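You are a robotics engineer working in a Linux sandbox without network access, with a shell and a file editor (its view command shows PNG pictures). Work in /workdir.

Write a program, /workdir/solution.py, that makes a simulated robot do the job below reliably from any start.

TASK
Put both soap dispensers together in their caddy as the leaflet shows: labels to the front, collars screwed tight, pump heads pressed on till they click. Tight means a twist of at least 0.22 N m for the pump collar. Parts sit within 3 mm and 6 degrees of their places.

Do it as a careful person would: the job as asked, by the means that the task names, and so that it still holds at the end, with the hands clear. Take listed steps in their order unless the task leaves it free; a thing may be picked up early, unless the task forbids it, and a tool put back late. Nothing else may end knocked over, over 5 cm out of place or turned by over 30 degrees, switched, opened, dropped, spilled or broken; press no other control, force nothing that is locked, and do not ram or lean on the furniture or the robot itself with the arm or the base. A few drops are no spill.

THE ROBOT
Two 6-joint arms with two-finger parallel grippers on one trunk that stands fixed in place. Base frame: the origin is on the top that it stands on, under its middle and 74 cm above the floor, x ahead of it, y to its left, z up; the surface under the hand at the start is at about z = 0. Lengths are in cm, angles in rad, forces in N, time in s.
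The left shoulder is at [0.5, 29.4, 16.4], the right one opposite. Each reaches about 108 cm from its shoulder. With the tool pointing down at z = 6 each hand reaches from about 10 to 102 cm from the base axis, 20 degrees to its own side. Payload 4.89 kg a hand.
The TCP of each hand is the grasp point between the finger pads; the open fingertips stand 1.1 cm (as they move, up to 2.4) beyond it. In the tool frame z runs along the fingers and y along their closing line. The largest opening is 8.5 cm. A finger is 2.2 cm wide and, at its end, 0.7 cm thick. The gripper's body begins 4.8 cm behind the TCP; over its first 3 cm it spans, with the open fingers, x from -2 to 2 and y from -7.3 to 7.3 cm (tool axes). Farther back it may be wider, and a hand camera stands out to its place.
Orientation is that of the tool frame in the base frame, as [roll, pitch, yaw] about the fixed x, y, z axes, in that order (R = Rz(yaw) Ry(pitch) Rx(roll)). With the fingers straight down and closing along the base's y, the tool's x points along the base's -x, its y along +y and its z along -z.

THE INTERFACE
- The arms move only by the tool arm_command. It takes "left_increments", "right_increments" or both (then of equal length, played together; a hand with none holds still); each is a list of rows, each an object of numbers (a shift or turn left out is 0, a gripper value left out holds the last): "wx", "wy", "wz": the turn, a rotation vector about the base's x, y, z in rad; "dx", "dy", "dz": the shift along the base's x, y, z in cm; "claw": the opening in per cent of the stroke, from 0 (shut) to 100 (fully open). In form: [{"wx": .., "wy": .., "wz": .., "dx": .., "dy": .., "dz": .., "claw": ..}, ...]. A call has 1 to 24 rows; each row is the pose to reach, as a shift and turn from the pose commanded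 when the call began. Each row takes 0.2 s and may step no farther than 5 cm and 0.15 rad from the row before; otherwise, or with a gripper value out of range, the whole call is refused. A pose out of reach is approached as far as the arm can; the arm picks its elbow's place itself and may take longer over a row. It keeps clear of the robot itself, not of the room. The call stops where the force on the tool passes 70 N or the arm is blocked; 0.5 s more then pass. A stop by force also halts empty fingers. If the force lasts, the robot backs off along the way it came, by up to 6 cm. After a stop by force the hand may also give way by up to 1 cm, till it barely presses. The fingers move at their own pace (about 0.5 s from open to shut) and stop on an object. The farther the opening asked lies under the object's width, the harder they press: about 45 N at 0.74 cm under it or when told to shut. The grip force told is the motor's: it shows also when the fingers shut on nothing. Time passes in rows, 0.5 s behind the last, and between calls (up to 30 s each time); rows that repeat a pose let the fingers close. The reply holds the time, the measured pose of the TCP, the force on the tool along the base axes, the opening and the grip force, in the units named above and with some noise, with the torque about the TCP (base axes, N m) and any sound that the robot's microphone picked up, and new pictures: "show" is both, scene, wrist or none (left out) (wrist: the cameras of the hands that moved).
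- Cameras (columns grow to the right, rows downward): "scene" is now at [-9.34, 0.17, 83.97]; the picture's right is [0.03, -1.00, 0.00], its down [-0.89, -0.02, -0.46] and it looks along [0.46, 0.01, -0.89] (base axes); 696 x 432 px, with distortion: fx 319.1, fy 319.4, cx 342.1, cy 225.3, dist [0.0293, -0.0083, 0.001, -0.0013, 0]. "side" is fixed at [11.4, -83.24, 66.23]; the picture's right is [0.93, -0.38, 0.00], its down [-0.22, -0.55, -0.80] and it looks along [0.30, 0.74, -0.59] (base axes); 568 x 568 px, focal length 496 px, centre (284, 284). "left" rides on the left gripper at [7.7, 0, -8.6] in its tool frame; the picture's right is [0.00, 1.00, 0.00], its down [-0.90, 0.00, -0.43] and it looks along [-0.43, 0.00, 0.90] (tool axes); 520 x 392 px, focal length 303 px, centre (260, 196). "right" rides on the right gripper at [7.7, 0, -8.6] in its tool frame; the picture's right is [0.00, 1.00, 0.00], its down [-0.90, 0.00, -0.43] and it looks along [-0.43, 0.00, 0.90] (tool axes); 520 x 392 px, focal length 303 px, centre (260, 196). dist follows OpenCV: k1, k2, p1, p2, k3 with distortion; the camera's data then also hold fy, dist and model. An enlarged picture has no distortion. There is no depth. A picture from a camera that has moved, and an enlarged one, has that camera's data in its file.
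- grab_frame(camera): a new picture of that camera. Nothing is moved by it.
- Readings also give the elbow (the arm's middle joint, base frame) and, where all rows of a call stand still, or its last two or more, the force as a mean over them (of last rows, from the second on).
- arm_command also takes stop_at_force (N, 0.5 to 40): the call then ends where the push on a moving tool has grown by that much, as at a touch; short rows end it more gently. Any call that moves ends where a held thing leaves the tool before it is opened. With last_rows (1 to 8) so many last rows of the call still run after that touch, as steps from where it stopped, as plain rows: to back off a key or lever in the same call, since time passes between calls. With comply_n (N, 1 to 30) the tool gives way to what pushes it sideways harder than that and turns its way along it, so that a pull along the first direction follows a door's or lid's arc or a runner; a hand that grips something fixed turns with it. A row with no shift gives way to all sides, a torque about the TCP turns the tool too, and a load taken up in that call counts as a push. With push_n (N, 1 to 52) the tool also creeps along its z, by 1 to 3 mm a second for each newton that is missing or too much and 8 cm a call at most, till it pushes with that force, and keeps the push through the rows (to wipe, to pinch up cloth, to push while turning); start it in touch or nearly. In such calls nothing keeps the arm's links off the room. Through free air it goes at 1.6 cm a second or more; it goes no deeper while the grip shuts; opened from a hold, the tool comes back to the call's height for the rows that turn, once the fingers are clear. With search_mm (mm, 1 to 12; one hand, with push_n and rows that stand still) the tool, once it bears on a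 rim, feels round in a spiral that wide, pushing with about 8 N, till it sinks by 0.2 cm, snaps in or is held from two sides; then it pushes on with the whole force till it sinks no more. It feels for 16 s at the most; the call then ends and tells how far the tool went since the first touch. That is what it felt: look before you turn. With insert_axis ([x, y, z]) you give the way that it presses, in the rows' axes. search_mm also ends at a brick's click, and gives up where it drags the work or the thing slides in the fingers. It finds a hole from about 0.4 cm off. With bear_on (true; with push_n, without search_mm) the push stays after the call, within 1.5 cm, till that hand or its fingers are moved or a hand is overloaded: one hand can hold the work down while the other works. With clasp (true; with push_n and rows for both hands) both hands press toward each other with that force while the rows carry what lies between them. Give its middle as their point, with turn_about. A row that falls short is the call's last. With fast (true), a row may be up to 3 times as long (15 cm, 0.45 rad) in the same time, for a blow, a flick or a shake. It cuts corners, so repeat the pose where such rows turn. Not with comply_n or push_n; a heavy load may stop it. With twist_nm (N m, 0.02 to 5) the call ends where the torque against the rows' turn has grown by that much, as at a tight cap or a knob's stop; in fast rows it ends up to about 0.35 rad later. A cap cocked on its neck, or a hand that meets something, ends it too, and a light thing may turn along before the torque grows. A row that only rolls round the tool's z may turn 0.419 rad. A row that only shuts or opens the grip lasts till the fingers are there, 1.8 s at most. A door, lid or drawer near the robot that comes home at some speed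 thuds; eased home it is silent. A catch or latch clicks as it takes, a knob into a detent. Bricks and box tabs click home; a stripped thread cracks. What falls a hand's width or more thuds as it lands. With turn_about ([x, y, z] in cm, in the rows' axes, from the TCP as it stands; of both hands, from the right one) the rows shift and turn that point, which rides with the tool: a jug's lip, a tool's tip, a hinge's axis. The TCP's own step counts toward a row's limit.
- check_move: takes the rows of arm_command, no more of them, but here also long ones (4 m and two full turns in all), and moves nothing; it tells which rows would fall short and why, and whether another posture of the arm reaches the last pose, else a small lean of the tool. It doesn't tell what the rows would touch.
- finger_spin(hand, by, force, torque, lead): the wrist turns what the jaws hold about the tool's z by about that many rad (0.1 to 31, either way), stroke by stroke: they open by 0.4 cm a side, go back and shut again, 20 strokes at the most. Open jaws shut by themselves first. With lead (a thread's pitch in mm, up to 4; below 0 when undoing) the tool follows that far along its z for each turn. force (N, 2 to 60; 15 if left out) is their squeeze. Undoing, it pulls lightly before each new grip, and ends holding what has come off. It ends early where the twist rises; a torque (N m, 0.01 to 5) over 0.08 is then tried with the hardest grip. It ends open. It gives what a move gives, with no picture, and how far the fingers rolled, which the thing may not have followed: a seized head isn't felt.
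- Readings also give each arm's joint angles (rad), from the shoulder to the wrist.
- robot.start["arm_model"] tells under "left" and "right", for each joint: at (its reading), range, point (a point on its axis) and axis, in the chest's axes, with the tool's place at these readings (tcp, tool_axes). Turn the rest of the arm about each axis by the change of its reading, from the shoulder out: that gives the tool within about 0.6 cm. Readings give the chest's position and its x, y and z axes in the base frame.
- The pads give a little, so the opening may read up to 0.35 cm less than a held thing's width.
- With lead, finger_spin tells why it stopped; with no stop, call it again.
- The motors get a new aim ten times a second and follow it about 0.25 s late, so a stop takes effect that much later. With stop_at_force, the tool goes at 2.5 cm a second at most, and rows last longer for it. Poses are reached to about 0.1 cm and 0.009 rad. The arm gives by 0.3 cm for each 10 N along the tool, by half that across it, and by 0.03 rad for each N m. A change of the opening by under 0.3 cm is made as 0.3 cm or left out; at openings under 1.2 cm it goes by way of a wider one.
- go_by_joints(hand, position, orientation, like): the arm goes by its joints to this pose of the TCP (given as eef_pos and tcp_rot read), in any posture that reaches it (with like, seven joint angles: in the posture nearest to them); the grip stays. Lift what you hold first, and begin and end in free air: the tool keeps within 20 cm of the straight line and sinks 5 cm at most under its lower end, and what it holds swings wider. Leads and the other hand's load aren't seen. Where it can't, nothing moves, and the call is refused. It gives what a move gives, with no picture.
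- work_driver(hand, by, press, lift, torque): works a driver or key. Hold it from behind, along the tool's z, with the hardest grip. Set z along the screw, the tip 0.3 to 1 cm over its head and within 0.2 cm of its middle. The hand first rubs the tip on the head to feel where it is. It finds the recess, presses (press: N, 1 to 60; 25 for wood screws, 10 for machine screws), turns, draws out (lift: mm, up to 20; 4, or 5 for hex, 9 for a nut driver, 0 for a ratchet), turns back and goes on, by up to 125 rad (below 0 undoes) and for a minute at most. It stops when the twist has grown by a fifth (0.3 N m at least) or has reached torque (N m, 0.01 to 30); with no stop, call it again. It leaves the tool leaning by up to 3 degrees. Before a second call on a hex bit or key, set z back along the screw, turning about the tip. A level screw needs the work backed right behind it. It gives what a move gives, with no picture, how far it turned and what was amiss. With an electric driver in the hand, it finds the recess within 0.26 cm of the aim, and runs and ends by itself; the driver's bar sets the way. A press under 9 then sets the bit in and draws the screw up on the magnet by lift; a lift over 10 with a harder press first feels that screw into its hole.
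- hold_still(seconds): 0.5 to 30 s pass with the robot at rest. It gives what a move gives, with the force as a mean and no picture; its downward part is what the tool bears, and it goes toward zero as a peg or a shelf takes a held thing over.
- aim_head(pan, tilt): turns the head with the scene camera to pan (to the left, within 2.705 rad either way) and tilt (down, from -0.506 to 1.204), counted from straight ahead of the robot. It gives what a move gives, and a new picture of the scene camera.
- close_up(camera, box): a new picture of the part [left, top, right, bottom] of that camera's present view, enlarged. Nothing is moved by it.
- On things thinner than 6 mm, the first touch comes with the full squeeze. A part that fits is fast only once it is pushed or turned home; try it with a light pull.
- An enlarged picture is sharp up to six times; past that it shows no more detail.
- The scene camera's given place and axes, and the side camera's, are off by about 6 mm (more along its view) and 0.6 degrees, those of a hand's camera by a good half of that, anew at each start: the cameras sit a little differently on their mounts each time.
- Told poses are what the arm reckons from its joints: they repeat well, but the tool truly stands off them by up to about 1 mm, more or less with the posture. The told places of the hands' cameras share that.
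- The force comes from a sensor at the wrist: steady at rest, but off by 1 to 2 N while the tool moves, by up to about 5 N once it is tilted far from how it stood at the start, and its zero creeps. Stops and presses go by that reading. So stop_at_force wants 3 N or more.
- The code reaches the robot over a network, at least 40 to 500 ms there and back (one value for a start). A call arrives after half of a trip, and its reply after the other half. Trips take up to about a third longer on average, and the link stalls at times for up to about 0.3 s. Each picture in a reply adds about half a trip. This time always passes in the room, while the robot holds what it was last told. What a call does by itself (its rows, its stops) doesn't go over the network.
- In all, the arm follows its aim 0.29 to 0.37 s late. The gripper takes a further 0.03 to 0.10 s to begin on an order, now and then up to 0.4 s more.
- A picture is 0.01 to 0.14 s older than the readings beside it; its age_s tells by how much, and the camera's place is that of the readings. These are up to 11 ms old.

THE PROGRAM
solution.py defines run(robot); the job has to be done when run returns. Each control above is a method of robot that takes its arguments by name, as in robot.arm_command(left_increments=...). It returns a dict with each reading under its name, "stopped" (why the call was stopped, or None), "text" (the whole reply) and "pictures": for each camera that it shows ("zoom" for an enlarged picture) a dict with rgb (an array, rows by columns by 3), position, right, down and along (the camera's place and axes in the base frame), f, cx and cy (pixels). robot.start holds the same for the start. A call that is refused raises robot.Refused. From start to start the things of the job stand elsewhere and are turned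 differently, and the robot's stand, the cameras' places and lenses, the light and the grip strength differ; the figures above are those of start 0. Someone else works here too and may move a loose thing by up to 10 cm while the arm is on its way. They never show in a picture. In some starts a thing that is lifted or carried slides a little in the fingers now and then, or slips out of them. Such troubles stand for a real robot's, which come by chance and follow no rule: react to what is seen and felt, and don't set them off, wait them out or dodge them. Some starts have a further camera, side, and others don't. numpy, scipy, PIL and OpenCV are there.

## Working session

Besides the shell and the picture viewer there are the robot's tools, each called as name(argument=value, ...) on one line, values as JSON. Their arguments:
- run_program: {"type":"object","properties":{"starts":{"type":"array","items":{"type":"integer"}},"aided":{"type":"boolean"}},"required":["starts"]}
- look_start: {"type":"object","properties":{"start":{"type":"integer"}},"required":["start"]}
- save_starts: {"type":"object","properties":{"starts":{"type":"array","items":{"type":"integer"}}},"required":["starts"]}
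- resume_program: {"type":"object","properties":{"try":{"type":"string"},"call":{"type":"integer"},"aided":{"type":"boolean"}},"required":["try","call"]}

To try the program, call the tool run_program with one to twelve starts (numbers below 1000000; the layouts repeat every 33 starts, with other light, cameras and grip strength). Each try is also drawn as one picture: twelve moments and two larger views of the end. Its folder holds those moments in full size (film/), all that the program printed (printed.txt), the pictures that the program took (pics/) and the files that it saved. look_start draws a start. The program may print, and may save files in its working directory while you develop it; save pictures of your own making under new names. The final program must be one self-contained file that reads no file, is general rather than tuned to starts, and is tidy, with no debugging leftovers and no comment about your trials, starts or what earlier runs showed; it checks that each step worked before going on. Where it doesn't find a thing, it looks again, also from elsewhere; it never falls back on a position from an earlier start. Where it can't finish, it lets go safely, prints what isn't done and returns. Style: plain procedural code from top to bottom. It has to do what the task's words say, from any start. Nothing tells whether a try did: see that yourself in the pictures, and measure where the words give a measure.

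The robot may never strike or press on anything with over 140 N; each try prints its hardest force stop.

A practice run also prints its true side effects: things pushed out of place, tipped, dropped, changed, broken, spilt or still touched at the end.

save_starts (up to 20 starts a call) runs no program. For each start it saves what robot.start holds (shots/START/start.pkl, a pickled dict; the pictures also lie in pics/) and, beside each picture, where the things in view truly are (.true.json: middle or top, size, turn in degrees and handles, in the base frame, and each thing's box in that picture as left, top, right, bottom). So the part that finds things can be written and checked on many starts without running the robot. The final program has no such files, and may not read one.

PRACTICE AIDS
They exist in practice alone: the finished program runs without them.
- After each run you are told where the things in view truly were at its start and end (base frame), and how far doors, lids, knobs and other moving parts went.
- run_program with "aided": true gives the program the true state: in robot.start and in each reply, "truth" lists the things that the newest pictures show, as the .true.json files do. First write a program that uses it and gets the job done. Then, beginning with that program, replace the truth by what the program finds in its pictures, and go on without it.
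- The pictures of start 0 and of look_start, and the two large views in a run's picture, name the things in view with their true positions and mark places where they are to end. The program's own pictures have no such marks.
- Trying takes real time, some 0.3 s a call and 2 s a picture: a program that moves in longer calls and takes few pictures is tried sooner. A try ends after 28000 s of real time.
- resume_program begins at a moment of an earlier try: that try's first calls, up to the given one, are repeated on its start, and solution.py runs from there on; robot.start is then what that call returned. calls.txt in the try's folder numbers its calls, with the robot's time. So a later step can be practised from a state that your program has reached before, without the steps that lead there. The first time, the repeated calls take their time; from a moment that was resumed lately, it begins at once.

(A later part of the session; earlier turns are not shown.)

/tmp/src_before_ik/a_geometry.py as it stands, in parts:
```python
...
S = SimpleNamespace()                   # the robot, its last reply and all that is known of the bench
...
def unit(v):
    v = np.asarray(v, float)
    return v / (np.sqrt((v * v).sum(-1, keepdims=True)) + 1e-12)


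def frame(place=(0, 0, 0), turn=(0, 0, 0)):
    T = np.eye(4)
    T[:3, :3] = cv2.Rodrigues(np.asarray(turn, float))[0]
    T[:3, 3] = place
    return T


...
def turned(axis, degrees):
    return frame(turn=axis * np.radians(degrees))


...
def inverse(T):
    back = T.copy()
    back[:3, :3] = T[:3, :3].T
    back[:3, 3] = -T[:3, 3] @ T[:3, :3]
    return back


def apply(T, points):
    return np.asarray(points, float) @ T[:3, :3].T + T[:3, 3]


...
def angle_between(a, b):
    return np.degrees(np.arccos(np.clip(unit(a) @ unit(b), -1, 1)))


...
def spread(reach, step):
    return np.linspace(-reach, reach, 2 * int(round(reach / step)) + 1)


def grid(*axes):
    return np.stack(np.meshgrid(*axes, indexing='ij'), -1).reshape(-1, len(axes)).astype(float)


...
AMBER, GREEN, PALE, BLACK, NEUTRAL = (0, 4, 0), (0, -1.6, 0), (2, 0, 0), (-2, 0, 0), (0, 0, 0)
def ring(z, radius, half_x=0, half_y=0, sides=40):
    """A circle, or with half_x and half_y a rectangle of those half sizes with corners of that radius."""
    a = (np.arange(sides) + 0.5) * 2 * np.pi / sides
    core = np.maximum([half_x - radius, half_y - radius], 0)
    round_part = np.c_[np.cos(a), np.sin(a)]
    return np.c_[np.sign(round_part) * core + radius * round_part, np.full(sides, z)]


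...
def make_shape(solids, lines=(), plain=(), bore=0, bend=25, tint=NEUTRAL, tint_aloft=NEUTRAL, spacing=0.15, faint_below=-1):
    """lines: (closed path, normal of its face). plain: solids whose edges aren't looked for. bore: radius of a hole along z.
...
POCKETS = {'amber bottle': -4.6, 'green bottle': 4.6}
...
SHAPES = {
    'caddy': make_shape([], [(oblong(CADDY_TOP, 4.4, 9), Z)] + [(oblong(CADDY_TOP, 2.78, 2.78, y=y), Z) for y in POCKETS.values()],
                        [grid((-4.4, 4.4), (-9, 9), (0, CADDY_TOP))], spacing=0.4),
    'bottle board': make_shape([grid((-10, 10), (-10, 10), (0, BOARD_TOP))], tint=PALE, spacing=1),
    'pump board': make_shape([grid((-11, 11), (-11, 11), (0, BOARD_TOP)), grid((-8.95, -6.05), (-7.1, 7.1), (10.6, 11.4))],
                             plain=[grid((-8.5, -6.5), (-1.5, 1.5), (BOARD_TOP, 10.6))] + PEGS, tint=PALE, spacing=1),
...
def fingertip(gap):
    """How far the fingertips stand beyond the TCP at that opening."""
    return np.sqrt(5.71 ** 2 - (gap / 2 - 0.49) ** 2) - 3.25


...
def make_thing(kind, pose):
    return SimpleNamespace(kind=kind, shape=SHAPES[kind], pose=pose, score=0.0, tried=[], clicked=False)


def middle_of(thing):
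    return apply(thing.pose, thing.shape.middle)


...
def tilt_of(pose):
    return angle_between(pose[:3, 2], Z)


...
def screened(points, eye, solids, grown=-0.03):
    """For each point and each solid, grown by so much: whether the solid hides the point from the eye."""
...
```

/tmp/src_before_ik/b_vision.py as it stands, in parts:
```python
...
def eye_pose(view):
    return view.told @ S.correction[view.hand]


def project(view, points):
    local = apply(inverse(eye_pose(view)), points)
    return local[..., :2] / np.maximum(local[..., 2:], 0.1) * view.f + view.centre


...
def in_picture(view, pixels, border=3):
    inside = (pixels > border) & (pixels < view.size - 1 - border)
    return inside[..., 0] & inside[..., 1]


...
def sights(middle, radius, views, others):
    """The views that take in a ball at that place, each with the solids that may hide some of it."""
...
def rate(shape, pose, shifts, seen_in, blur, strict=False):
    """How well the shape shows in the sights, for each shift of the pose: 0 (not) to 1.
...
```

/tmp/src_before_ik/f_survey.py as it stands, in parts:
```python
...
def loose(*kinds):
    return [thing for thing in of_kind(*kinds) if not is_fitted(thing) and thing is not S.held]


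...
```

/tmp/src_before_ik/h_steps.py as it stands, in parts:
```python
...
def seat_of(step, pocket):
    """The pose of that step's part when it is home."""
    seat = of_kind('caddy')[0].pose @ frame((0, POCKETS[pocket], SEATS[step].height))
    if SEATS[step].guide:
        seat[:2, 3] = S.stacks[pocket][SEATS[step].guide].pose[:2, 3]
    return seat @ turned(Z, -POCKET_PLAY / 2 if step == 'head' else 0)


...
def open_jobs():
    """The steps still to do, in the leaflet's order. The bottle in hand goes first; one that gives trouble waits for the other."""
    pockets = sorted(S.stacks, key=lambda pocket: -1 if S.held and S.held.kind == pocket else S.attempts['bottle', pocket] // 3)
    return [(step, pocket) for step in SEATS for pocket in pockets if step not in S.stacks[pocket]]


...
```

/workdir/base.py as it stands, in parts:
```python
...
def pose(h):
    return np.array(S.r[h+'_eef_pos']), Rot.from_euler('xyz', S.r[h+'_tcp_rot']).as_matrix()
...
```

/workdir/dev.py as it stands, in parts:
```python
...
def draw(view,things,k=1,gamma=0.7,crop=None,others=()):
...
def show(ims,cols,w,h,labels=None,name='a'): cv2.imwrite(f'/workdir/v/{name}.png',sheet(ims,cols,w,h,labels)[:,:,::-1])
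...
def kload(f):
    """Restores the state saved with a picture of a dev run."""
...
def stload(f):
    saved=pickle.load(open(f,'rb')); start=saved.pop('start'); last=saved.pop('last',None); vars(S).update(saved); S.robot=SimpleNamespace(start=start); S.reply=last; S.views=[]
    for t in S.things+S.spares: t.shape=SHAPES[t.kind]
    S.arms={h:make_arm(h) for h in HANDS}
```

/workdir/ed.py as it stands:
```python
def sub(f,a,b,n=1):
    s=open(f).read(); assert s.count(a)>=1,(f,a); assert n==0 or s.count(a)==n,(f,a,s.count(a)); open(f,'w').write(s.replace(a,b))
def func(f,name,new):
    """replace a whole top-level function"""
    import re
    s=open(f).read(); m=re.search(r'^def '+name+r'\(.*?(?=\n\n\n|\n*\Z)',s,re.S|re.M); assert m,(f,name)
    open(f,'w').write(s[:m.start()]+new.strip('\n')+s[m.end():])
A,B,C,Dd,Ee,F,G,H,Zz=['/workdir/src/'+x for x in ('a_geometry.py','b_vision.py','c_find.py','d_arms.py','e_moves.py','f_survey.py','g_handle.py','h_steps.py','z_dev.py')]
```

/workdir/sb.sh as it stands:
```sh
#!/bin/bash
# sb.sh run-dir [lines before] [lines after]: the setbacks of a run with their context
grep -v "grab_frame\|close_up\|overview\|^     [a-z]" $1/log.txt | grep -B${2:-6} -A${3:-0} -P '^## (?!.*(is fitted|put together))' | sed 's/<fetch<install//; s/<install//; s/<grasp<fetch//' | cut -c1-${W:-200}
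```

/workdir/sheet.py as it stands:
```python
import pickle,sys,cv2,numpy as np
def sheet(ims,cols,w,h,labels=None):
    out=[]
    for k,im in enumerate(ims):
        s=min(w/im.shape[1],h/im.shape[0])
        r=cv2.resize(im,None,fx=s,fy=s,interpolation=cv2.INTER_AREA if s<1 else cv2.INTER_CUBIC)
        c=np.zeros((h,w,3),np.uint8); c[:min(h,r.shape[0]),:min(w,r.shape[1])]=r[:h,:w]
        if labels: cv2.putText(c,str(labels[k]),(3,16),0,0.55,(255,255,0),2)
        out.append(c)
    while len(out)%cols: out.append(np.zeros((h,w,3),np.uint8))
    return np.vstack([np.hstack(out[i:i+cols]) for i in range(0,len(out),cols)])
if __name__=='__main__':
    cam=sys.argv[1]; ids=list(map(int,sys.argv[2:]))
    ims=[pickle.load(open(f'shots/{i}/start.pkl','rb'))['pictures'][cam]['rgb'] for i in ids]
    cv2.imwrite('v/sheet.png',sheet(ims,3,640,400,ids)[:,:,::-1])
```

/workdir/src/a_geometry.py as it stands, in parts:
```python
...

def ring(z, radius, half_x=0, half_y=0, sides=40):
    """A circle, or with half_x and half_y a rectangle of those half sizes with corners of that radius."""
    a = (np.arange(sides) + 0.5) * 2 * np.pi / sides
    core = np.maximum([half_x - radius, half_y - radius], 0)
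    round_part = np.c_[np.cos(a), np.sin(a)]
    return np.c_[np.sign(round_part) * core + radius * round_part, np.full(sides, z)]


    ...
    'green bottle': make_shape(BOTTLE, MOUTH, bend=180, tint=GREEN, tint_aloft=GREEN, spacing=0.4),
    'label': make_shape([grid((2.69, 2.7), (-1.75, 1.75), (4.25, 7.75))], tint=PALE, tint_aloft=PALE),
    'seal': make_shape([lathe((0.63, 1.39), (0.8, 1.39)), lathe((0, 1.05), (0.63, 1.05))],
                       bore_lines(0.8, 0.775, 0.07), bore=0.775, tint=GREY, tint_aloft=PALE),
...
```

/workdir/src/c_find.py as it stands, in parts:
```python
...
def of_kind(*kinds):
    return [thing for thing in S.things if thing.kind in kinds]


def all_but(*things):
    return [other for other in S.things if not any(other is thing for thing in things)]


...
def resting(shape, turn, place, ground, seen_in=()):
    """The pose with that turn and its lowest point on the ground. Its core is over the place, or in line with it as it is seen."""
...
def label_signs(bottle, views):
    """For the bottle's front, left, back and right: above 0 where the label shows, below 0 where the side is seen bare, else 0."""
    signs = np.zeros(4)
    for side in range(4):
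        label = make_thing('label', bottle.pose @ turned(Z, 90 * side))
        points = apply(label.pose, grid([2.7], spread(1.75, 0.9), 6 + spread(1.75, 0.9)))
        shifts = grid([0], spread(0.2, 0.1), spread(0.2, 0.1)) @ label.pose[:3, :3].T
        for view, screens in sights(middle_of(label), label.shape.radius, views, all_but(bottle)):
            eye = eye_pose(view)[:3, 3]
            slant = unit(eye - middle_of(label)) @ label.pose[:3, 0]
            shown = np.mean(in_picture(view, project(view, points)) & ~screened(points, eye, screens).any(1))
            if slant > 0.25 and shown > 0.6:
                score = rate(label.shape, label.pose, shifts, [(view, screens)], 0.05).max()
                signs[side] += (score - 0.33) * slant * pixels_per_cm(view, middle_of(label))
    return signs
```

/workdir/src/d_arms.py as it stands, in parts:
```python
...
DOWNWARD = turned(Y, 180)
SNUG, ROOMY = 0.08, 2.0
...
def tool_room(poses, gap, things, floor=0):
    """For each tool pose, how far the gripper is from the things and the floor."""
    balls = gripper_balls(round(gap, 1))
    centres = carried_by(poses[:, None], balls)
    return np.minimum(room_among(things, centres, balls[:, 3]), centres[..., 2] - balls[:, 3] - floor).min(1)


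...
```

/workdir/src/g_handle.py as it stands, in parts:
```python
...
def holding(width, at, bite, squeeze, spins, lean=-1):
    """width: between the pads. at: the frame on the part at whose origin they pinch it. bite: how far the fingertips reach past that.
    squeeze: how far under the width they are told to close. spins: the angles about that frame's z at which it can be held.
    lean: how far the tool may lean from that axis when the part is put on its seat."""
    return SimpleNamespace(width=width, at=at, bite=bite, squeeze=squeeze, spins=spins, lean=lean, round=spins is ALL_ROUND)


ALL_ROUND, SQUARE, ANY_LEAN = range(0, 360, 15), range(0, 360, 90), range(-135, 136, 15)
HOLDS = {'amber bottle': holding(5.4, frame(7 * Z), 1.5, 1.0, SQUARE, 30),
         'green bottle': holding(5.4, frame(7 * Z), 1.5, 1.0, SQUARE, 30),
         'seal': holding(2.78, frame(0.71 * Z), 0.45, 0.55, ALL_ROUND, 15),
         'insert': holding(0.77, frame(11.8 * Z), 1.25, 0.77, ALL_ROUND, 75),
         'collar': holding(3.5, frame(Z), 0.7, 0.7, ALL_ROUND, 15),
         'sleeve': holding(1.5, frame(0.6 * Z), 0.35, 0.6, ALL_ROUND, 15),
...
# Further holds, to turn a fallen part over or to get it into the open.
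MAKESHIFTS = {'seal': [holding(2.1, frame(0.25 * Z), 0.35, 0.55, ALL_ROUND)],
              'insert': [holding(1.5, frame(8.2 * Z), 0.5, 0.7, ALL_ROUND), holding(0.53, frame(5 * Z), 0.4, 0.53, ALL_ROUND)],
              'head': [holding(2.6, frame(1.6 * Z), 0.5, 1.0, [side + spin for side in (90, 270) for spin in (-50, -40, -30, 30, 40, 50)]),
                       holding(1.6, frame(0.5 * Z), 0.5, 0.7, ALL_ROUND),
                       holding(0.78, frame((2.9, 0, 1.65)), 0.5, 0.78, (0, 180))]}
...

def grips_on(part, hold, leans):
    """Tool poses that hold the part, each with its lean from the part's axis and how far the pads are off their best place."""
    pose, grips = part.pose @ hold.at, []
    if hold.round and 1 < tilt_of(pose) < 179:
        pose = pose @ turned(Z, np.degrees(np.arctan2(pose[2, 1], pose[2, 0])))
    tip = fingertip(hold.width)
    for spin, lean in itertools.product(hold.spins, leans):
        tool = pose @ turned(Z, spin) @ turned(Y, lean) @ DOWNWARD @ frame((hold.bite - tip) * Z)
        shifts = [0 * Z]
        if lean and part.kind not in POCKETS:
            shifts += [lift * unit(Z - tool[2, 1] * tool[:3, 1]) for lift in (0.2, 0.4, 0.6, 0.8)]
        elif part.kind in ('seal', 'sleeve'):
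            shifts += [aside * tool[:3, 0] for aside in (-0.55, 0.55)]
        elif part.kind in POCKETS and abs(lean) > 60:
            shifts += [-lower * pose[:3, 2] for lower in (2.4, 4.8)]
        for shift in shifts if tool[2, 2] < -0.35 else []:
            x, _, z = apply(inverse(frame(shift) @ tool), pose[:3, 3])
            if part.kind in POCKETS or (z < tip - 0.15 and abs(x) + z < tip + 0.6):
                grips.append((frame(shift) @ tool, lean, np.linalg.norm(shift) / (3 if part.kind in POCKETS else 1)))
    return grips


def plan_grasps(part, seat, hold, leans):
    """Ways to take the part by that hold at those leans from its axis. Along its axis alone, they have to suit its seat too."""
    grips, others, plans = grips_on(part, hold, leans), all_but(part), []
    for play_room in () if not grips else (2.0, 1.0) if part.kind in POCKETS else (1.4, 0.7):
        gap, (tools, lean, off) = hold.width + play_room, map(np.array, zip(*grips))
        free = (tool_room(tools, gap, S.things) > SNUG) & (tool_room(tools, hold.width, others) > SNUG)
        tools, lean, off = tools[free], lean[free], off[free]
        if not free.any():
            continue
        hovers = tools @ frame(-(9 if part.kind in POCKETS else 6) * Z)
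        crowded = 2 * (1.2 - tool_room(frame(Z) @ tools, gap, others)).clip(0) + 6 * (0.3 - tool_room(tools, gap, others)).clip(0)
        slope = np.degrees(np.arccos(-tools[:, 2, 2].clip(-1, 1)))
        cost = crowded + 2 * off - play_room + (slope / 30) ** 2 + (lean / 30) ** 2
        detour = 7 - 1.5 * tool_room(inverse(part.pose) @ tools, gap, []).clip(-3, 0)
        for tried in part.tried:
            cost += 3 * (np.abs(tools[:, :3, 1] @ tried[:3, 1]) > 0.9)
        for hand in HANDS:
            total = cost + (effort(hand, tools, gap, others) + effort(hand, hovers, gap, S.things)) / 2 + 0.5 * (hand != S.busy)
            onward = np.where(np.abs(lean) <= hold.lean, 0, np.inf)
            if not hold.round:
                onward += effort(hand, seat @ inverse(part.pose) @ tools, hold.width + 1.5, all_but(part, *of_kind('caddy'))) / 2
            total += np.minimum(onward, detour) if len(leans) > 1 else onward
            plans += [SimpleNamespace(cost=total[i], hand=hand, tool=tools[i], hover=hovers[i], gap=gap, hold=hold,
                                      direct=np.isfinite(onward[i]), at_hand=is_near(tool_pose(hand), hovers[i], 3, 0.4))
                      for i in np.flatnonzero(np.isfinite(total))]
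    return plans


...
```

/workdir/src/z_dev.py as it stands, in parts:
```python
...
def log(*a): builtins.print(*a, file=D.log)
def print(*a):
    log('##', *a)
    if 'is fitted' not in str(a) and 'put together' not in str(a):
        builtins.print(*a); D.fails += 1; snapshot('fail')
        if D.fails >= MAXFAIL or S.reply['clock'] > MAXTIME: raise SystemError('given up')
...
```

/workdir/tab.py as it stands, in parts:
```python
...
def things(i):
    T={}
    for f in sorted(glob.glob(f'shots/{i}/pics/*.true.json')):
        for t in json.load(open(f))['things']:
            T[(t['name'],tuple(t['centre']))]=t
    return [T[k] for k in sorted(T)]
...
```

```bash
cd /workdir && W=230 ./sb.sh runs/028_start326 7 1 | head -50; grep "^     *seal\|spare" runs/028_start326/log.txt | cut -c1-150
```

```text
    recognise seal 0.62 at[18.35 22.6   0.  ] tilt0.0 yaw3 err[-0.05 -0.    0.  ] truetilt0 dyaw139
147 222s R travel<hover_over n2  p[18.36 22.62  8.65] tilt0 yaw93 gap4.16 g0 F[-0.4 -0.8 -0.2]  
    plan 3 right cost0.5 gap4.2 directTrue nearTrue p[18.35 22.6   2.65] z[-0. -0. -1.] y[-1.   -0.05  0.  ]
148 225s R feel<grasp n14 {'stop_at_force': 8} p[18.34 22.59  2.61] tilt0 yaw93 gap4.16 g0 F[ 0.1 -0.1  0.2]  
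149 227s R set_gap<take_hold n1  p[18.35 22.58  2.63] tilt0 yaw93 gap2.75 g18 F[ 0.  -0.3 -0.5]  
150 228s R glide<rise<lift<fetch n1  p[18.34 22.58  3.64] tilt0 yaw93 gap2.75 g18 F[-0.5 -0.2  0. ]  
151 229s R glide<lift n2  p[18.35 22.57  7.67] tilt0 yaw93 gap2.27 g0 F[-0.1 -0.7 -0.6] STOP stopped in row 2 (right hand): the held thing left the tool 
## 229 s: the seal slipped out of the fingers
152 231s R back_off n3  p[18.33 22.57 13.66] tilt0 yaw93 gap2.27 g0 F[-0.9 -0.5 -0.8]  
    spare seal 0.13 at[15.2  -2.94  0.  ] tilt0.0 yaw-1 err[ -3.9  -21.34   0.  ] truetilt180 dyaw11
    cpu 52 corr {'left': array([-0.16,  0.15,  0.09, -0.16,  0.2 ,  0.06]), 'right': array([-0.02,  0.06, -0.41, -0.26, -0.3 ,  0.19])}
178 272s L travel<hover_over n14  p[19.2  18.25  8.63] tilt0 yaw-60 gap4.16 g0 F[ 0.3 -0.3 -0.1]  
    plan 3 left cost-0.3 gap4.2 directTrue nearFalse p[19.27 18.24  2.65] z[ 0.  0. -1.] y[0.87 0.49 0.  ]
    recognise seal 0.52 at[19.23 18.28  0.8 ] tilt180.0 yaw-173 err[ 0.13 -0.12  0.  ] truetilt180 dyaw-161
## 272 s: the seal cannot be reached
181 275s L travel<reach_one<inspect<grasp n6  p[19.45 20.47 12.54] tilt1 yaw-90 gap8.51 g0 F[ 0.5  0.2 -0.7]  
184 279s L travel<reach_one<inspect<grasp n13  p[26.93 15.04  9.43] tilt46 yaw-107 gap8.51 g0 F[ 1.1 -1.1 -1.1]  
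    recognise seal 0.48 at[19.18 18.28  0.8 ] tilt180.0 yaw-170 err[ 0.08 -0.12  0.  ] truetilt180 dyaw-158
## 279 s: the seal cannot be reached
187 282s L travel<reach_one<inspect<grasp n2  p[26.89 15.21  9.42] tilt46 yaw-107 gap8.51 g0 F[ 0.6 -1.  -0.6]  
190 287s L travel<reach_one<inspect<grasp n20  p[22.28 13.29 18.53] tilt35 yaw12 gap8.51 g0 F[-0.1 -0.4 -0.2]  
191 288s L travel<reach_one<inspect<grasp n2  p[22.39 13.36 11.21] tilt35 yaw11 gap8.51 g0 F[ 0.9 -0.5  0. ]  
    recognise seal 0.44 at[19.23 18.35  0.8 ] tilt180.0 yaw-169 err[ 0.13 -0.05  0.  ] truetilt180 dyaw-157
## 288 s: the seal cannot be reached
GIVEN UP
     seal 0.58 at[33.91 41.27 -0.  ] tilt0.0 yaw0 err[ 0.01 -0.03 -0.  ] truetilt0 dyaw52
     seal 0.55 at[18.43 22.6   0.  ] tilt0.0 yaw-0 err[0.03 0.   0.  ] truetilt0 dyaw136
     seal 0.74 at[37.36 -6.51 11.5 ] tilt0.0 yaw-168 err[ 0.16 -0.01  0.  ] truetilt0 dyaw-39
     seal 0.43 at[19.27 18.24 -0.  ] tilt0.0 yaw-0 err[ 0.17 -0.16 -0.  ] truetilt180 dyaw12
    spare seal 0.13 at[15.2  -2.94  0.  ] tilt0.0 yaw-1 err[ -3.9  -21.34   0.  ] truetilt180 dyaw11
```

View /workdir/runs/028_start326/film.png

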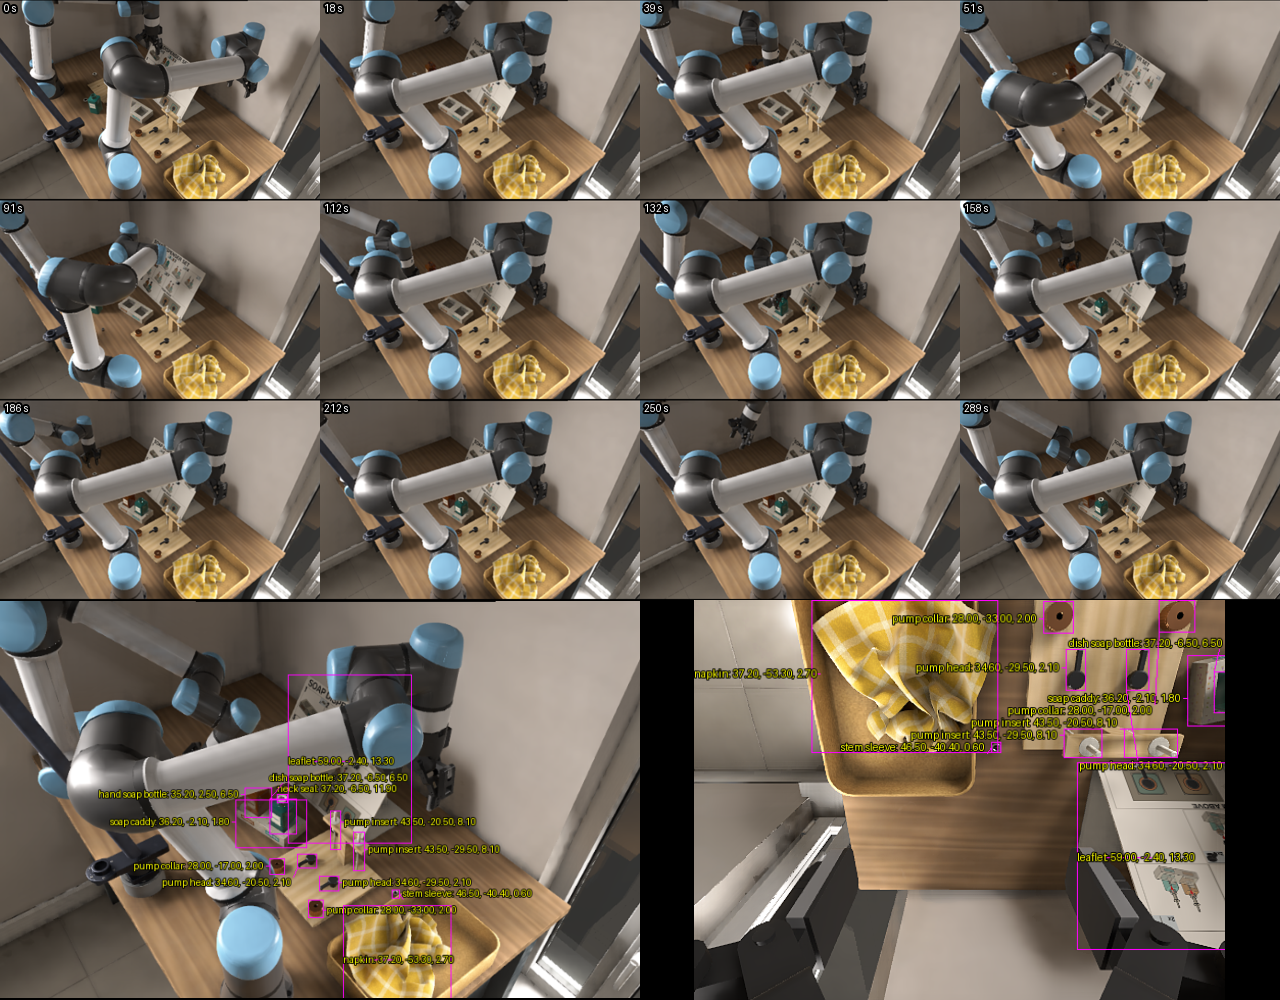

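```bash
cd /workdir && export OPENBLAS_NUM_THREADS=1 && cat > /tmp/x.py <<'E'
import sys; sys.path.insert(0,'/workdir')
from dev import *
stload(sorted(glob.glob('runs/028_start326/fail/*'))[-1])
part=loose('seal')[0]; seat=seat_of('seal',open_jobs()[0][1]); print(part.pose)
for hold,leans in [(HOLDS['seal'],[0])]+[(h,ANY_LEAN) for h in (HOLDS['seal'],*MAKESHIFTS['seal'])]:
    g=grips_on(part,hold,leans); print(hold.width,len(g),collections.Counter(l for _,l,_ in g))
    if g:
        T=np.array([x[0] for x in g]); r=tool_room(T,hold.width+1.4,S.things); r2=tool_room(T,hold.width,all_but(part)); r3=tool_room(T,hold.width+1.4,[])
        print(' room',r.max(),r2.max(),r3.max(),collections.Counter(l for (_,l,_),a,b in zip(g,r,r2) if min(a,b)>SNUG))
    print(' plans',len(plan_grasps(part,seat,hold,leans)))
E
python /tmp/x.py; grep -A12 "RECOVER seal" runs/027_start282/log.txt | head -5;  grep "plan\|recognise seal\|GOT seal\|grip .*seal" runs/027_start282/log.txt | sed -n '/seal/,$p' | cut -c1-190 | grep -A1 "seal" | tail -32
```

```text
[[-0.982 -0.191 -0.    19.233]
 [-0.191  0.982 -0.    18.354]
 [ 0.    -0.    -1.     0.8  ]
 [ 0.     0.     0.     1.   ]]
2.78 0 Counter()
 plans 0
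2.78 312 Counter({-120: 84, 120: 84, -135: 72, 135: 72})
 room -0.2790707662298185 -0.35841906617047437 -0.2790707662298185 Counter()
 plans 0
2.1 216 Counter({-120: 60, 120: 60, -135: 48, 135: 48})
 room 0.007390256406664686 -0.04922213179696955 0.007390256406664686 Counter()
 plans 0
===== RECOVER seal [180]
145 250s L travel<reach_one<inspect<grasp n15  p[28.52  8.94 10.01] tilt49 yaw-13 gap8.51 g0 F[3.3 2.3 0.6]  
146 L close_up look<inspect<grasp<fetch
148 254s L travel<reach_one<inspect<grasp n14  p[28.16  0.76  8.75] tilt54 yaw29 gap8.51 g0 F[4.9 2.6 0. ]  
149 L close_up look<inspect<grasp<fetch
    recognise seal 0.65 at[19.15 13.93  0.  ] tilt0.0 yaw-0 err[ 0.05 -0.07  0.  ] truetilt0 dyaw-73
    plan 3 left cost-1.3 gap4.2 directTrue nearTrue p[19.15 13.93  2.65] z[-0.  0. -1.] y[0.01 1.   0.  ]
--
    recognise seal 0.08 at[21.32  6.7   0.8 ] tilt180.0 yaw-179 err[  2.62 -15.1   -0.  ] truetilt180 dyaw71
    plan 3 left cost0.1 gap4.2 directTrue nearFalse p[21.17  7.14  2.65] z[ 0.  0. -1.] y[0.87 0.5  0.  ]
    recognise seal 0.06 at[21.31  7.06  0.  ] tilt0.0 yaw-0 err[  2.61 -14.74   0.  ] truetilt180 dyaw-110
    plan 3 left cost2.7 gap4.2 directTrue nearFalse p[60.76 26.37  2.65] z[-0. -0. -1.] y[ 0.87 -0.5  -0.  ]
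    recognise seal 0.67 at[60.38 25.94  0.  ] tilt0.0 yaw-0 err[-0.02 -0.16  0.  ] truetilt0 dyaw-8
    plan 3 left cost1.7 gap4.2 directTrue nearTrue p[60.66 26.42  2.65] z[ 0. -0. -1.] y[ 0.86 -0.51  0.  ]
    grip [-0.55 -0.1   2.6 ] axis [-0. -0. -1.] seal 0.29 at[60.24 25.96  8.06] tilt0.0 yaw-0 err[-0.16 -0.04  0.06] truetilt0 dyaw-8
GOT seal 0.29 at[60.24 25.96  8.06] tilt0.0 yaw-0 err[-0.16 -0.04  0.06] truetilt0 dyaw-8
    grip [-0.54 -0.1   2.59] axis [-0. -0. -1.] seal 0.29 at[60.24 25.97  8.08] tilt0.0 yaw-0 err[-0.16 -0.03  0.08] truetilt0 dyaw-8
    plan 5 right cost1.6 gap4.0 directTrue nearFalse p[ 33.   -19.14   4.26] z[ 0.3  -0.31 -0.9 ] y[-0.46 -0.88  0.15]
```

```bash
cd /workdir && for n in 328 302; do echo == $n; W=200 ./sb.sh runs/028_start$n 22 3 | grep -v "glide\|travel"; done
```

```text
== 328
84 151s L feel<put_on n20 {'stop_at_force': 5} p[33.09  1.03 11.11] tilt0 yaw-92 gap5.39 g25 F[-0.4  0.1 -1.2] STOP stopped in row 9 (left hand): touch 
    grip [0.03 0.11 7.55] axis [ 0.   -0.01 -1.  ] green bottle 0.31 at[33.17  1.01  3.56] tilt0.4 yaw178 err[ 0.06 -0.15  0.11] truetilt0 dyaw-90
    grip [0.21 0.15 7.63] axis [ 0.   -0.01 -1.  ] green bottle 0.37 at[35.24  1.29 10.54] tilt0.1 yaw179 err[ 0.15  0.09 -0.01] truetilt0 dyaw-90
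    caddy [-0.02  0.06] caddy 0.42 at[33.28  5.78 -0.  ] tilt0.0 yaw179 err[-0.12  0.18 -0.  ] truetilt0 dyaw1
    seat True [0.37, 0.42] caddy 0.46 at[33.28  5.78 -0.  ] tilt0.0 yaw179 err[-0.12  0.18 -0.  ] truetilt0 dyaw1
93 164s L feel<put_on n20 {'stop_at_force': 5} p[33.13  0.97  9.21] tilt0 yaw-91 gap5.39 g25 F[ 3.  -1.   0.1]  
94 166s L feel<put_on n6 {'stop_at_force': 5} p[33.16  0.95  8.42] tilt0 yaw-92 gap5.39 g25 F[ 3.4 -0.7 -0.3] STOP stopped in row 6 (left hand): touch 
95 167s L set_gap<let_go n1  p[33.02  0.87  8.42] tilt1 yaw-92 gap6.63 g0 F[ 0.2 -0.1 -0.2]  
    label False [ 0.    0.    0.   -3.65] green bottle 0.42 at[33.15  1.22  0.8 ] tilt0.0 yaw-92 err[ 0.05  0.12 -0.05] truetilt0 dyaw-0
    label False [ 0.    0.    0.   -6.33] green bottle 0.43 at[33.13  1.24  0.81] tilt0.1 yaw-92 err[ 0.02  0.14 -0.04] truetilt0 dyaw0
    label False [ 0.    0.    0.   -9.14] green bottle 0.40 at[33.11  1.25  0.81] tilt0.1 yaw-91 err[ 0.    0.15 -0.04] truetilt0 dyaw1
    home False [-0.05  0.07  0.01] green bottle 0.40 at[33.11  1.25  0.81] tilt0.1 yaw-91 err[ 0.    0.15 -0.04] truetilt0 dyaw1
## 180 s: the green bottle does not sit as it should
    recognise green bottle 0.35 at[33.11  1.22  0.8 ] tilt0.0 yaw-91 err[ 0.01  0.12 -0.05] truetilt0 dyaw1
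== 302
165 315s L feel<put_on n20 {'stop_at_force': 5} p[34.52 17.9  11.03] tilt1 yaw-108 gap5.41 g30 F[ 0.   0.1 -1.6] STOP stopped in row 8 (left hand): touch 
    grip [-0.1   0.05  7.48] axis [ 0.01 -0.01 -1.  ] amber bottle 0.43 at[34.53 17.87  3.55] tilt0.1 yaw163 err[ 0.03 -0.02  0.1 ] truetilt0 dyaw1
    grip [-0.11  0.06  7.48] axis [ 0.01 -0.01 -1.  ] amber bottle 0.50 at[36.41 17.21 10.63] tilt0.2 yaw163 err[ 0.01 -0.07  0.08] truetilt0 dyaw1
    caddy [-0.01 -0.03] caddy 0.39 at[33.06 13.47 -0.  ] tilt0.0 yaw162 err[ 0.16 -0.03 -0.  ] truetilt0 dyaw0
    seat True [0.5, 0.39] caddy 0.60 at[33.06 13.47 -0.  ] tilt0.0 yaw162 err[ 0.16 -0.03 -0.  ] truetilt0 dyaw0
174 326s L feel<put_on n20 {'stop_at_force': 5} p[34.42 17.84 10.93] tilt1 yaw-108 gap5.41 g30 F[-0.3 -0.3 -1.5] STOP stopped in row 9 (left hand): touch 
    grip [-0.12  0.06  7.48] axis [ 0.01 -0.01 -1.  ] amber bottle 0.44 at[34.41 17.85  3.45] tilt0.3 yaw163 err[ 0.02 -0.08  0.1 ] truetilt1 dyaw1
176 346s L put_on n2 {'push_n': 9, 'search_mm': 3, 'insert_axis': [0, 0, -1]} p[33.66 18.35  8.36] tilt1 yaw-105 gap5.41 g30 F[ 3.9 -6.5  5.4]  the left tool went since the first touch: [-0.76, 0.5, 0
177 348s L set_gap<let_go n1  p[33.67 18.36  8.35] tilt1 yaw-105 gap6.63 g0 F[-0.2 -0.1 -0.9]  
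    label True [4.24 0.   0.   0.  ] amber bottle 0.45 at[34.03 18.31  0.8 ] tilt0.9 yaw164 err[ 0.26 -0.04 -0.05] truetilt0 dyaw-1
    label True [7.66 0.   0.   0.  ] amber bottle 0.51 at[33.98 18.36  0.8 ] tilt0.6 yaw164 err[ 0.23 -0.01 -0.05] truetilt0 dyaw-1
    label True [10.11  0.    0.    0.  ] amber bottle 0.53 at[33.94 18.37  0.84] tilt0.5 yaw164 err[ 0.19 -0.01 -0.01] truetilt0 dyaw-1
    home False [-0.51  0.51  0.04] amber bottle 0.53 at[33.94 18.37  0.84] tilt0.5 yaw164 err[ 0.19 -0.01 -0.01] truetilt0 dyaw-1
## 361 s: the amber bottle does not sit as it should
    recognise amber bottle 0.52 at[33.86 18.42  0.8 ] tilt0.0 yaw164 err[ 0.16  0.02 -0.05] truetilt0 dyaw-1
```

```bash
cd /workdir && cat > t_stat.py <<'E'
import glob,re,sys,collections
res=collections.defaultdict(list); fails=collections.Counter()
for d in sorted(glob.glob(sys.argv[1])):
    job=None
    for l in open(d+'/log.txt'):
        m=re.match(r"===== install \[\('(\w+)'",l)
        if m: job=[d[5:],0,0,0]; res[m.group(1)].append(job)
        if job and re.search(r'[LR] glide<rise<put_on',l): job[1]+=1
        if job and 'search_mm' in l: job[2]+=1
        if l.startswith('## ') and 'fitted' not in l and 'together' not in l: fails[l.split(': ',1)[-1].strip()]+=1
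for k,v in res.items(): print(k,len(v),'retries',[(a,b) for a,b,c,_ in v if b],'search',[a for a,b,c,_ in v if c])
for k,n in fails.most_common(): print(n,k)
E
python t_stat.py 'runs/02[568]_*'; grep -B30 "84 151s" runs/028_start328/log.txt | grep "label\|recognise\|plan" | cut -c1-200
```

```text
bottle 72 retries [('025_start200', 1), ('025_start202', 1), ('025_start203', 1), ('025_start203', 1), ('025_start211', 1), ('025_start214', 1), ('025_start215', 1), ('025_start226', 1), ('025_start230', 1), ('026_start234', 1), ('026_start238', 1), ('026_start238', 1), ('026_start240', 1), ('026_start246', 1), ('026_start249', 1), ('026_start256', 1), ('026_start258', 1), ('028_start297', 1), ('028_start302', 1), ('028_start306', 1), ('028_start308', 1), ('028_start311', 1), ('028_start314', 1), ('028_start322', 1), ('028_start328', 2)] search ['025_start203', '025_start211', '025_start214', '025_start215', '025_start230', '026_start234', '026_start238', '026_start240', '026_start246', '026_start249', '026_start258', '028_start302', '028_start306', '028_start308', '028_start314', '028_start322']
seal 72 retries [('026_start256', 1), ('028_start328', 2)] search ['028_start328']
insert 70 retries [('026_start240', 6), ('026_start249', 1), ('026_start256', 6)] search []
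collar 66 retries [('025_start200', 1), ('025_start202', 1), ('025_start203', 1), ('025_start220', 1), ('025_start226', 1), ('025_start228', 1), ('026_start243', 1), ('026_start252', 1), ('026_start254', 1), ('028_start311', 1), ('028_start321', 1), ('028_start328', 1)] search ['025_start200', '025_start203', '025_start228', '026_start243', '026_start252', '028_start311', '028_start321', '028_start328']
sleeve 66 retries [('025_start220', 1), ('026_start234', 1), ('026_start258', 1), ('028_start302', 1)] search ['026_start258']
head 64 retries [] search []
8 the sleeve is not where it was seen
5 the collar is not where it was seen
5 the insert does not go onto its seat
4 the fingers missed the collar
4 the seal cannot be reached
3 the insert is not where it was seen
2 the fingers missed the seal
2 the seal is not where it was seen
2 the amber bottle is not where it was seen
2 the seal slipped out of the fingers
1 the green bottle is not where it was seen
1 the sleeve cannot be reached
1 the insert cannot be reached
1 the insert slipped out of the fingers
1 the amber bottle does not sit as it should
1 the amber bottle slipped out of the fingers
1 the green bottle does not sit as it should
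    recognise green bottle 0.52 at[20.43 23.04  0.  ] tilt0.0 yaw17 err[-0.07  0.14 -0.05] truetilt0 dyaw-90
    label False [ 0.   -0.86 -1.82  0.  ] green bottle 0.52 at[20.43 23.04  0.  ] tilt0.0 yaw17 err[-0.07  0.14 -0.05] truetilt0 dyaw-90
    recognise green bottle 0.52 at[20.42 23.04  0.  ] tilt0.0 yaw16 err[-0.08  0.14 -0.05] truetilt0 dyaw-91
    label True [ 0.   -0.82 -1.85 -3.23] green bottle 0.52 at[20.42 23.04  0.  ] tilt0.0 yaw16 err[-0.08  0.14 -0.05] truetilt0 dyaw-91
    plan 2 left cost-1.1 gap7.4 directTrue nearFalse p[20.42 23.04  7.52] z[ 0. -0. -1.] y[-0.96 -0.28 -0.  ]
    recognise green bottle 0.49 at[20.4  23.02  0.  ] tilt0.0 yaw17 err[-0.1   0.12 -0.05] truetilt0 dyaw-90
    label True [ 0.   -1.01 -1.85 -3.15] green bottle 0.49 at[20.4  23.02  0.  ] tilt0.0 yaw17 err[-0.1   0.12 -0.05] truetilt0 dyaw-90
    plan 2 left cost-1.4 gap7.4 directTrue nearTrue p[20.4  23.02  7.52] z[ 0.  0. -1.] y[-0.96 -0.28 -0.  ]
```

```bash
cd /workdir && export OPENBLAS_NUM_THREADS=1 && grep -B40 "84 151s" runs/028_start328/log.txt | grep "close_up" | cut -c1-100; cat > /tmp/x.py <<'E'
import sys; sys.path.insert(0,'/workdir')
from dev import *
fs=[f for f in sorted(glob.glob('runs/028_start328/k/*.pkl')) if 55<int(f[-8:-4])<80]
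V=[kload(f) for f in fs]; V=[v for v in V if 'inspect' in v.why or 'grasp' in v.why]
kload([f for f in fs if f[-8:-4]==V[-1].name][0]); b=of_kind('green bottle')[0]; ims=[]
for v in V:
    print(v.name,label_signs(b,[v])); ims.append(draw(v,[make_thing('label',b.pose@turned(Z,90))]))
show(ims,2,520,392)
E
python /tmp/x.py
```

```text
61 L close_up look<inspect<grasp<fetch
64 L close_up look<inspect<grasp<fetch
67 L close_up look<inspect<grasp<fetch
70 L close_up look<grasp<fetch<install
80 L close_up look<check_grip<put_on<install
81 L close_up look<sight_caddy<sight_seat<put_on
0061 [ 0.    -0.824  0.     0.   ]
0064 [ 0.     0.    -1.848  0.   ]
0067 [ 0.     0.     0.    -3.232]
0070 [0. 0. 0. 0.]
```

View /workdir/v/a.png

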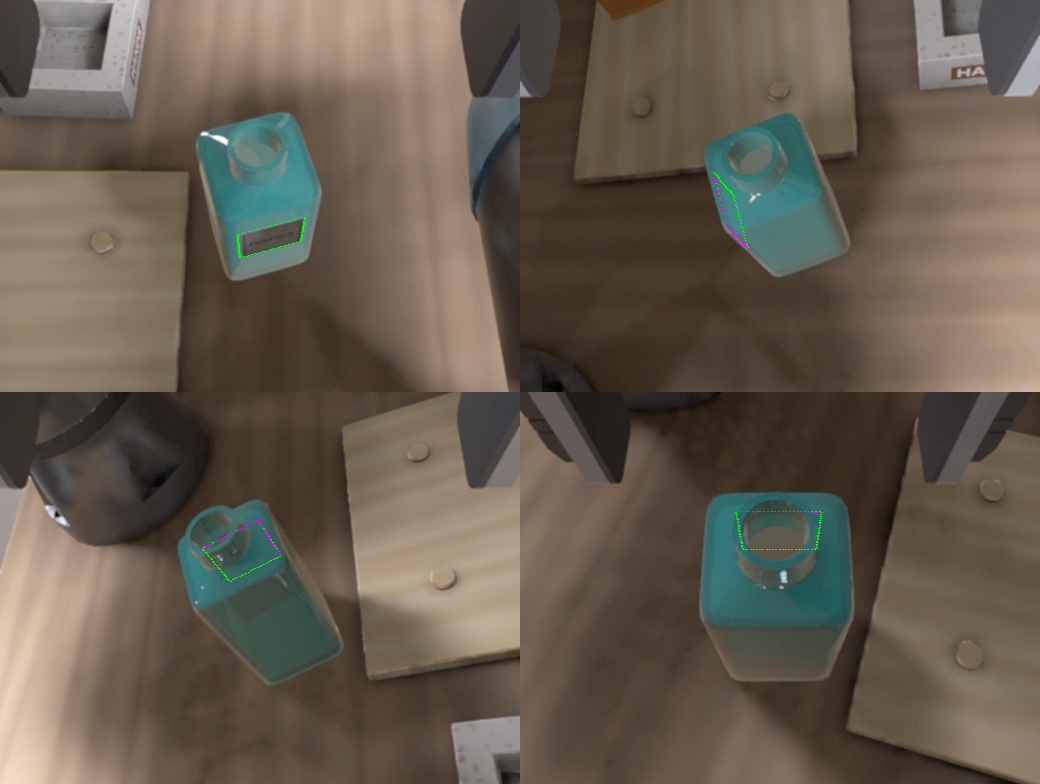

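```bash
cd /workdir && export OPENBLAS_NUM_THREADS=1 && cat > t_lab.py <<'E'
import sys; sys.path.insert(0,'/workdir')
from dev import *
import dev,re
L0=[grid((2.69, 2.7), (-1.75, 1.75), (4.25, 7.75))]
VAR={'pale':lambda b:PALE,'anti':lambda b:-np.array(b),'both':lambda b:(PALE,-np.array(b)),'none':lambda b:NEUTRAL,'all3':lambda b:(PALE,-np.array(AMBER),-np.array(GREEN))}
SH={(n,k):make_shape(L0,tint=f(t),tint_aloft=f(t)) for n,f in VAR.items() for k,t in(('amber bottle',AMBER),('green bottle',GREEN))}
rows=[]
for d in sorted(glob.glob(sys.argv[1])):
    n=0
    for l in open(d+'/log.txt'):
        if 'close_up' in l: n=int(l.split()[0])
        m=re.match(r'\s+label .*\] (\w+ bottle) \S+ at\[(.*?)\] tilt(\S+) yaw(\S+) .*dyaw(\S+)',l)
        if m and float(m.group(3))<2:
            v=kload(f'{d}/k/{n:04d}.pkl'); kind=m.group(1); at=np.array(m.group(2).split(),float)
            P=frame(at)@turned(Z,float(m.group(4))-90*round(float(m.group(5))/90))
            others=[t for t in S.things if t.kind!=kind]
            for side in range(4):
                pose=P@turned(Z,90*side); label=make_thing('label',pose)
                points = apply(label.pose, grid([2.7], spread(1.75, 0.9), 6 + spread(1.75, 0.9)))
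                shifts = grid([0], spread(0.2, 0.1), spread(0.2, 0.1)) @ label.pose[:3, :3].T
                for view, screens in sights(middle_of(label), label.shape.radius, [v], others):
                    eye = eye_pose(view)[:3, 3]; slant = unit(eye - middle_of(label)) @ label.pose[:3, 0]
                    shown = np.mean(in_picture(view, project(view, points)) & ~screened(points, eye, screens).any(1))
                    if slant > 0.25 and shown > 0.6:
                        rows.append((side==0,kind,slant,f'{d[5:]}/{n}',[rate(SH[n_,kind], pose, shifts, [(view, screens)], 0.05).max() for n_ in VAR]))
for kind in POCKETS:
    for yes in(True,False):
        a=np.array([r[4] for r in rows if r[0]==yes and r[1]==kind]); print(kind,yes,len(a))
        for i,n in enumerate(VAR): print('   ',n,np.percentile(a[:,i],[0,3,10,50] if yes else [50,90,97,100]).round(2))
E
python t_lab.py 'runs/02[3568]_*'
```

```text
amber bottle True 76
    pale [0.31 0.42 0.59 0.69]
    anti [0.44 0.56 0.6  0.68]
    both [0.44 0.56 0.61 0.69]
    none [0.37 0.48 0.56 0.62]
    all3 [0.44 0.56 0.62 0.69]
amber bottle False 64
    pale [0.06 0.17 0.26 0.34]
    anti [0.06 0.17 0.23 0.29]
    both [0.08 0.18 0.26 0.35]
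    none [0.12 0.24 0.28 0.35]
    all3 [0.11 0.21 0.28 0.36]
green bottle True 60
    pale [0.38 0.54 0.64 0.69]
    anti [0.44 0.47 0.52 0.64]
    both [0.47 0.62 0.65 0.7 ]
    none [0.53 0.56 0.59 0.64]
    all3 [0.48 0.62 0.65 0.7 ]
green bottle False 64
    pale [0.06 0.14 0.18 0.21]
    anti [0.05 0.12 0.16 0.2 ]
    both [0.07 0.16 0.19 0.21]
    none [0.12 0.19 0.24 0.25]
    all3 [0.15 0.23 0.26 0.3 ]
```

```bash
cd /workdir && export OPENBLAS_NUM_THREADS=1 && python - <<'E'
import sys; sys.path.insert(0,'/workdir')
from ed import *
sub(A,"tint=PALE, tint_aloft=PALE),\n    'seal'","tint=PAPER, tint_aloft=PAPER),\n    'seal'")
sub(A,"\n\n\ndef ring(","\nPAPER = (PALE, np.negative(AMBER), np.negative(GREEN))\n\n\ndef ring(")
sub(C,"(score - 0.33) * slant","(score - 0.38) * slant")
func(G,'grips_on','''
def grips_on(part, hold, leans):
    """Tool poses that hold the part, each with its lean from the part's axis and how far the pads are off their best place."""
    pose, grips = part.pose @ hold.at, []
    if hold.round and 1 < tilt_of(pose) < 179:
        pose = pose @ turned(Z, np.degrees(np.arctan2(pose[2, 1], pose[2, 0])))
    for lean in leans:
        nominal = turned(Y, lean) @ DOWNWARD @ frame((hold.bite - fingertip(hold.width)) * Z)
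        if part.kind in POCKETS:
            shifts = [(frame(-lower * Z) @ nominal, lower / 3) for lower in (0, 2.4, 4.8) if not lower or abs(lean) > 60]
        else:
            asides = (0, -0.45, 0.45, -0.88, 0.88) if lean else (0, -0.55, 0.55) if part.kind in ('seal', 'sleeve') else [0]
            backs = np.arange(0, hold.bite - 0.15, 0.25) if lean else [0]
            shifts = [(nominal @ frame((aside, 0, -back)), np.hypot(aside, 1.5 * back)) for aside in asides for back in backs]
        spins = np.array([pose @ turned(Z, spin) for spin in hold.spins])
        grips += [(tool, lean, off) for shifted, off in shifts for tool in spins @ shifted if tool[2, 2] < -0.35]
    return grips
''')
sub(G,"""        free = (tool_room(tools, gap, S.things) > SNUG) & (tool_room(tools, hold.width, others) > SNUG)
""","""        free = (tool_room(tools, gap, S.things) > SNUG) & (tool_room(tools, hold.width + 0.4, S.things) > SNUG)
""")
sub(G,"holding(2.1, frame(0.25 * Z), 0.35, 0.55, ALL_ROUND)","holding(2.1, frame(0.15 * Z), 0.35, 0.55, ALL_ROUND)")
E
cat > /tmp/x.py <<'E'
import sys; sys.path.insert(0,'/workdir')
from dev import *
stload(sorted(glob.glob('runs/028_start326/fail/*'))[-1])
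part=loose('seal')[0]; seat=seat_of('seal',open_jobs()[0][1]); S.things=all_but(part)
def trial(kind,turn,place=(24,22,0)):
    part=make_thing(kind,resting(SHAPES[kind],turn,np.array(place,float),0)); S.things.append(part); out=[]
    seat=seat_of('seal',open_jobs()[0][1])
    for hold,leans in [(HOLDS[kind],[0])]+[(h,ANY_LEAN) for h in (HOLDS[kind],*MAKESHIFTS.get(kind,[]))]:
        t0=time.process_time(); P=plan_grasps(part,seat,hold,leans); s=f'{len(P)}'
        if P:
            p=min(P,key=lambda p:p.cost); g=inverse(p.tool)@part.pose@hold.at
            s+=f' c{p.cost:.1f} {"D" if p.direct else ""} slope{angle_between(p.tool[:3,2],-Z):.0f} lean{angle_between(g[:3,2],-Z):.0f} x{g[0,3]:.2f} b{fingertip(hold.width)-g[2,3]:.2f}'
        out.append(s+f' {time.process_time()-t0:.1f}s')
        if P: break
    S.things.pop(); return ' | '.join(out)
for kind,turns in {'seal':[(0,0),(180,0),(12,0),(168,0)],'collar':[(180,0),(90,0)],'sleeve':[(90,0)],'head':[(0,0),(18,0),(69,76),(90,76),(180,0)],'insert':[(84,0)],'green bottle':[(90,0)]}.items():
    for tilt,roll in turns:
        for h in (20,130): print(kind,tilt,h,trial(kind,turned(Z,h)@turned(Y,tilt)@turned(Z,roll)))
E
python /tmp/x.py
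```

```text
seal 0 20 14 c2.3 D slope0 lean0 x-0.55 b0.45 0.1s
seal 0 130 16 c2.4 D slope0 lean0 x-0.55 b0.45 0.1s
seal 180 20 0 0.0s | 0 1.1s | 8 c36.5  slope45 lean135 x-0.88 b0.35 0.5s
seal 180 130 0 0.0s | 0 0.9s | 12 c36.4  slope45 lean135 x-0.88 b0.35 0.5s
seal 12 20 8 c1.6 D slope12 lean0 x-0.55 b0.45 0.1s
seal 12 130 0 0.1s | 291 c2.6 D slope14 lean15 x-0.45 b0.20 2.6s
seal 168 20 0 0.0s | 4 c37.2  slope34 lean135 x-0.88 b0.20 1.1s
seal 168 130 0 0.0s | 0 1.0s | 14 c36.4  slope54 lean135 x-0.88 b0.35 0.5s
collar 180 20 0 0.0s | 88 c33.9  slope60 lean120 x-0.88 b0.70 1.8s
collar 180 130 0 0.0s | 89 c33.9  slope60 lean120 x-0.88 b0.70 2.0s
collar 90 20 0 0.0s | 951 c12.3  slope45 lean45 x-0.45 b0.45 3.3s
collar 90 130 0 0.0s | 881 c17.9  slope33 lean60 x-0.00 b0.70 3.1s
sleeve 90 20 0 0.0s | 36 c16.2  slope47 lean45 x-0.88 b0.35 0.8s
sleeve 90 130 0 0.0s | 0 0.7s
head 0 20 0 0.0s | 741 c1.5 D slope15 lean15 x-0.00 b0.25 2.1s
head 0 130 0 0.0s | 386 c1.3 D slope15 lean15 x0.00 b0.25 1.6s
head 18 20 0 0.0s | 825 c0.7 D slope3 lean15 x-0.00 b0.50 2.5s
head 18 130 4 c3.9 D slope18 lean0 x0.00 b0.75 0.1s
head 69 20 0 0.0s | 0 0.5s | 8 c20.8  slope16 lean75 x0.88 b0.25 1.4s
head 69 130 0 0.0s | 0 0.6s | 0 1.2s | 0 2.3s | 0 0.1s
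head 90 20 0 0.0s | 0 0.2s | 48 c17.0  slope34 lean60 x0.88 b0.25 1.1s
head 90 130 0 0.0s | 0 0.2s | 0 1.0s | 31 c19.7  slope33 lean60 x0.88 b0.50 1.9s
head 180 20 0 0.0s | 28 c36.5  slope45 lean135 x-0.88 b0.75 0.5s
head 180 130 0 0.0s | 0 0.4s | 22 c35.3  slope45 lean135 x-0.88 b0.50 0.6s
insert 84 20 0 0.0s | 88 c6.6 D slope39 lean45 x-0.88 b0.25 4.6s
insert 84 130 0 0.0s | 1719 c9.7 D slope9 lean75 x0.00 b1.00 6.7s
green bottle 90 20 0 0.0s | 78 c4.4 D slope60 lean30 x0.00 b1.50 0.3s
green bottle 90 130 0 0.0s | 56 c16.1  slope15 lean75 x0.00 b1.50 0.2s
```

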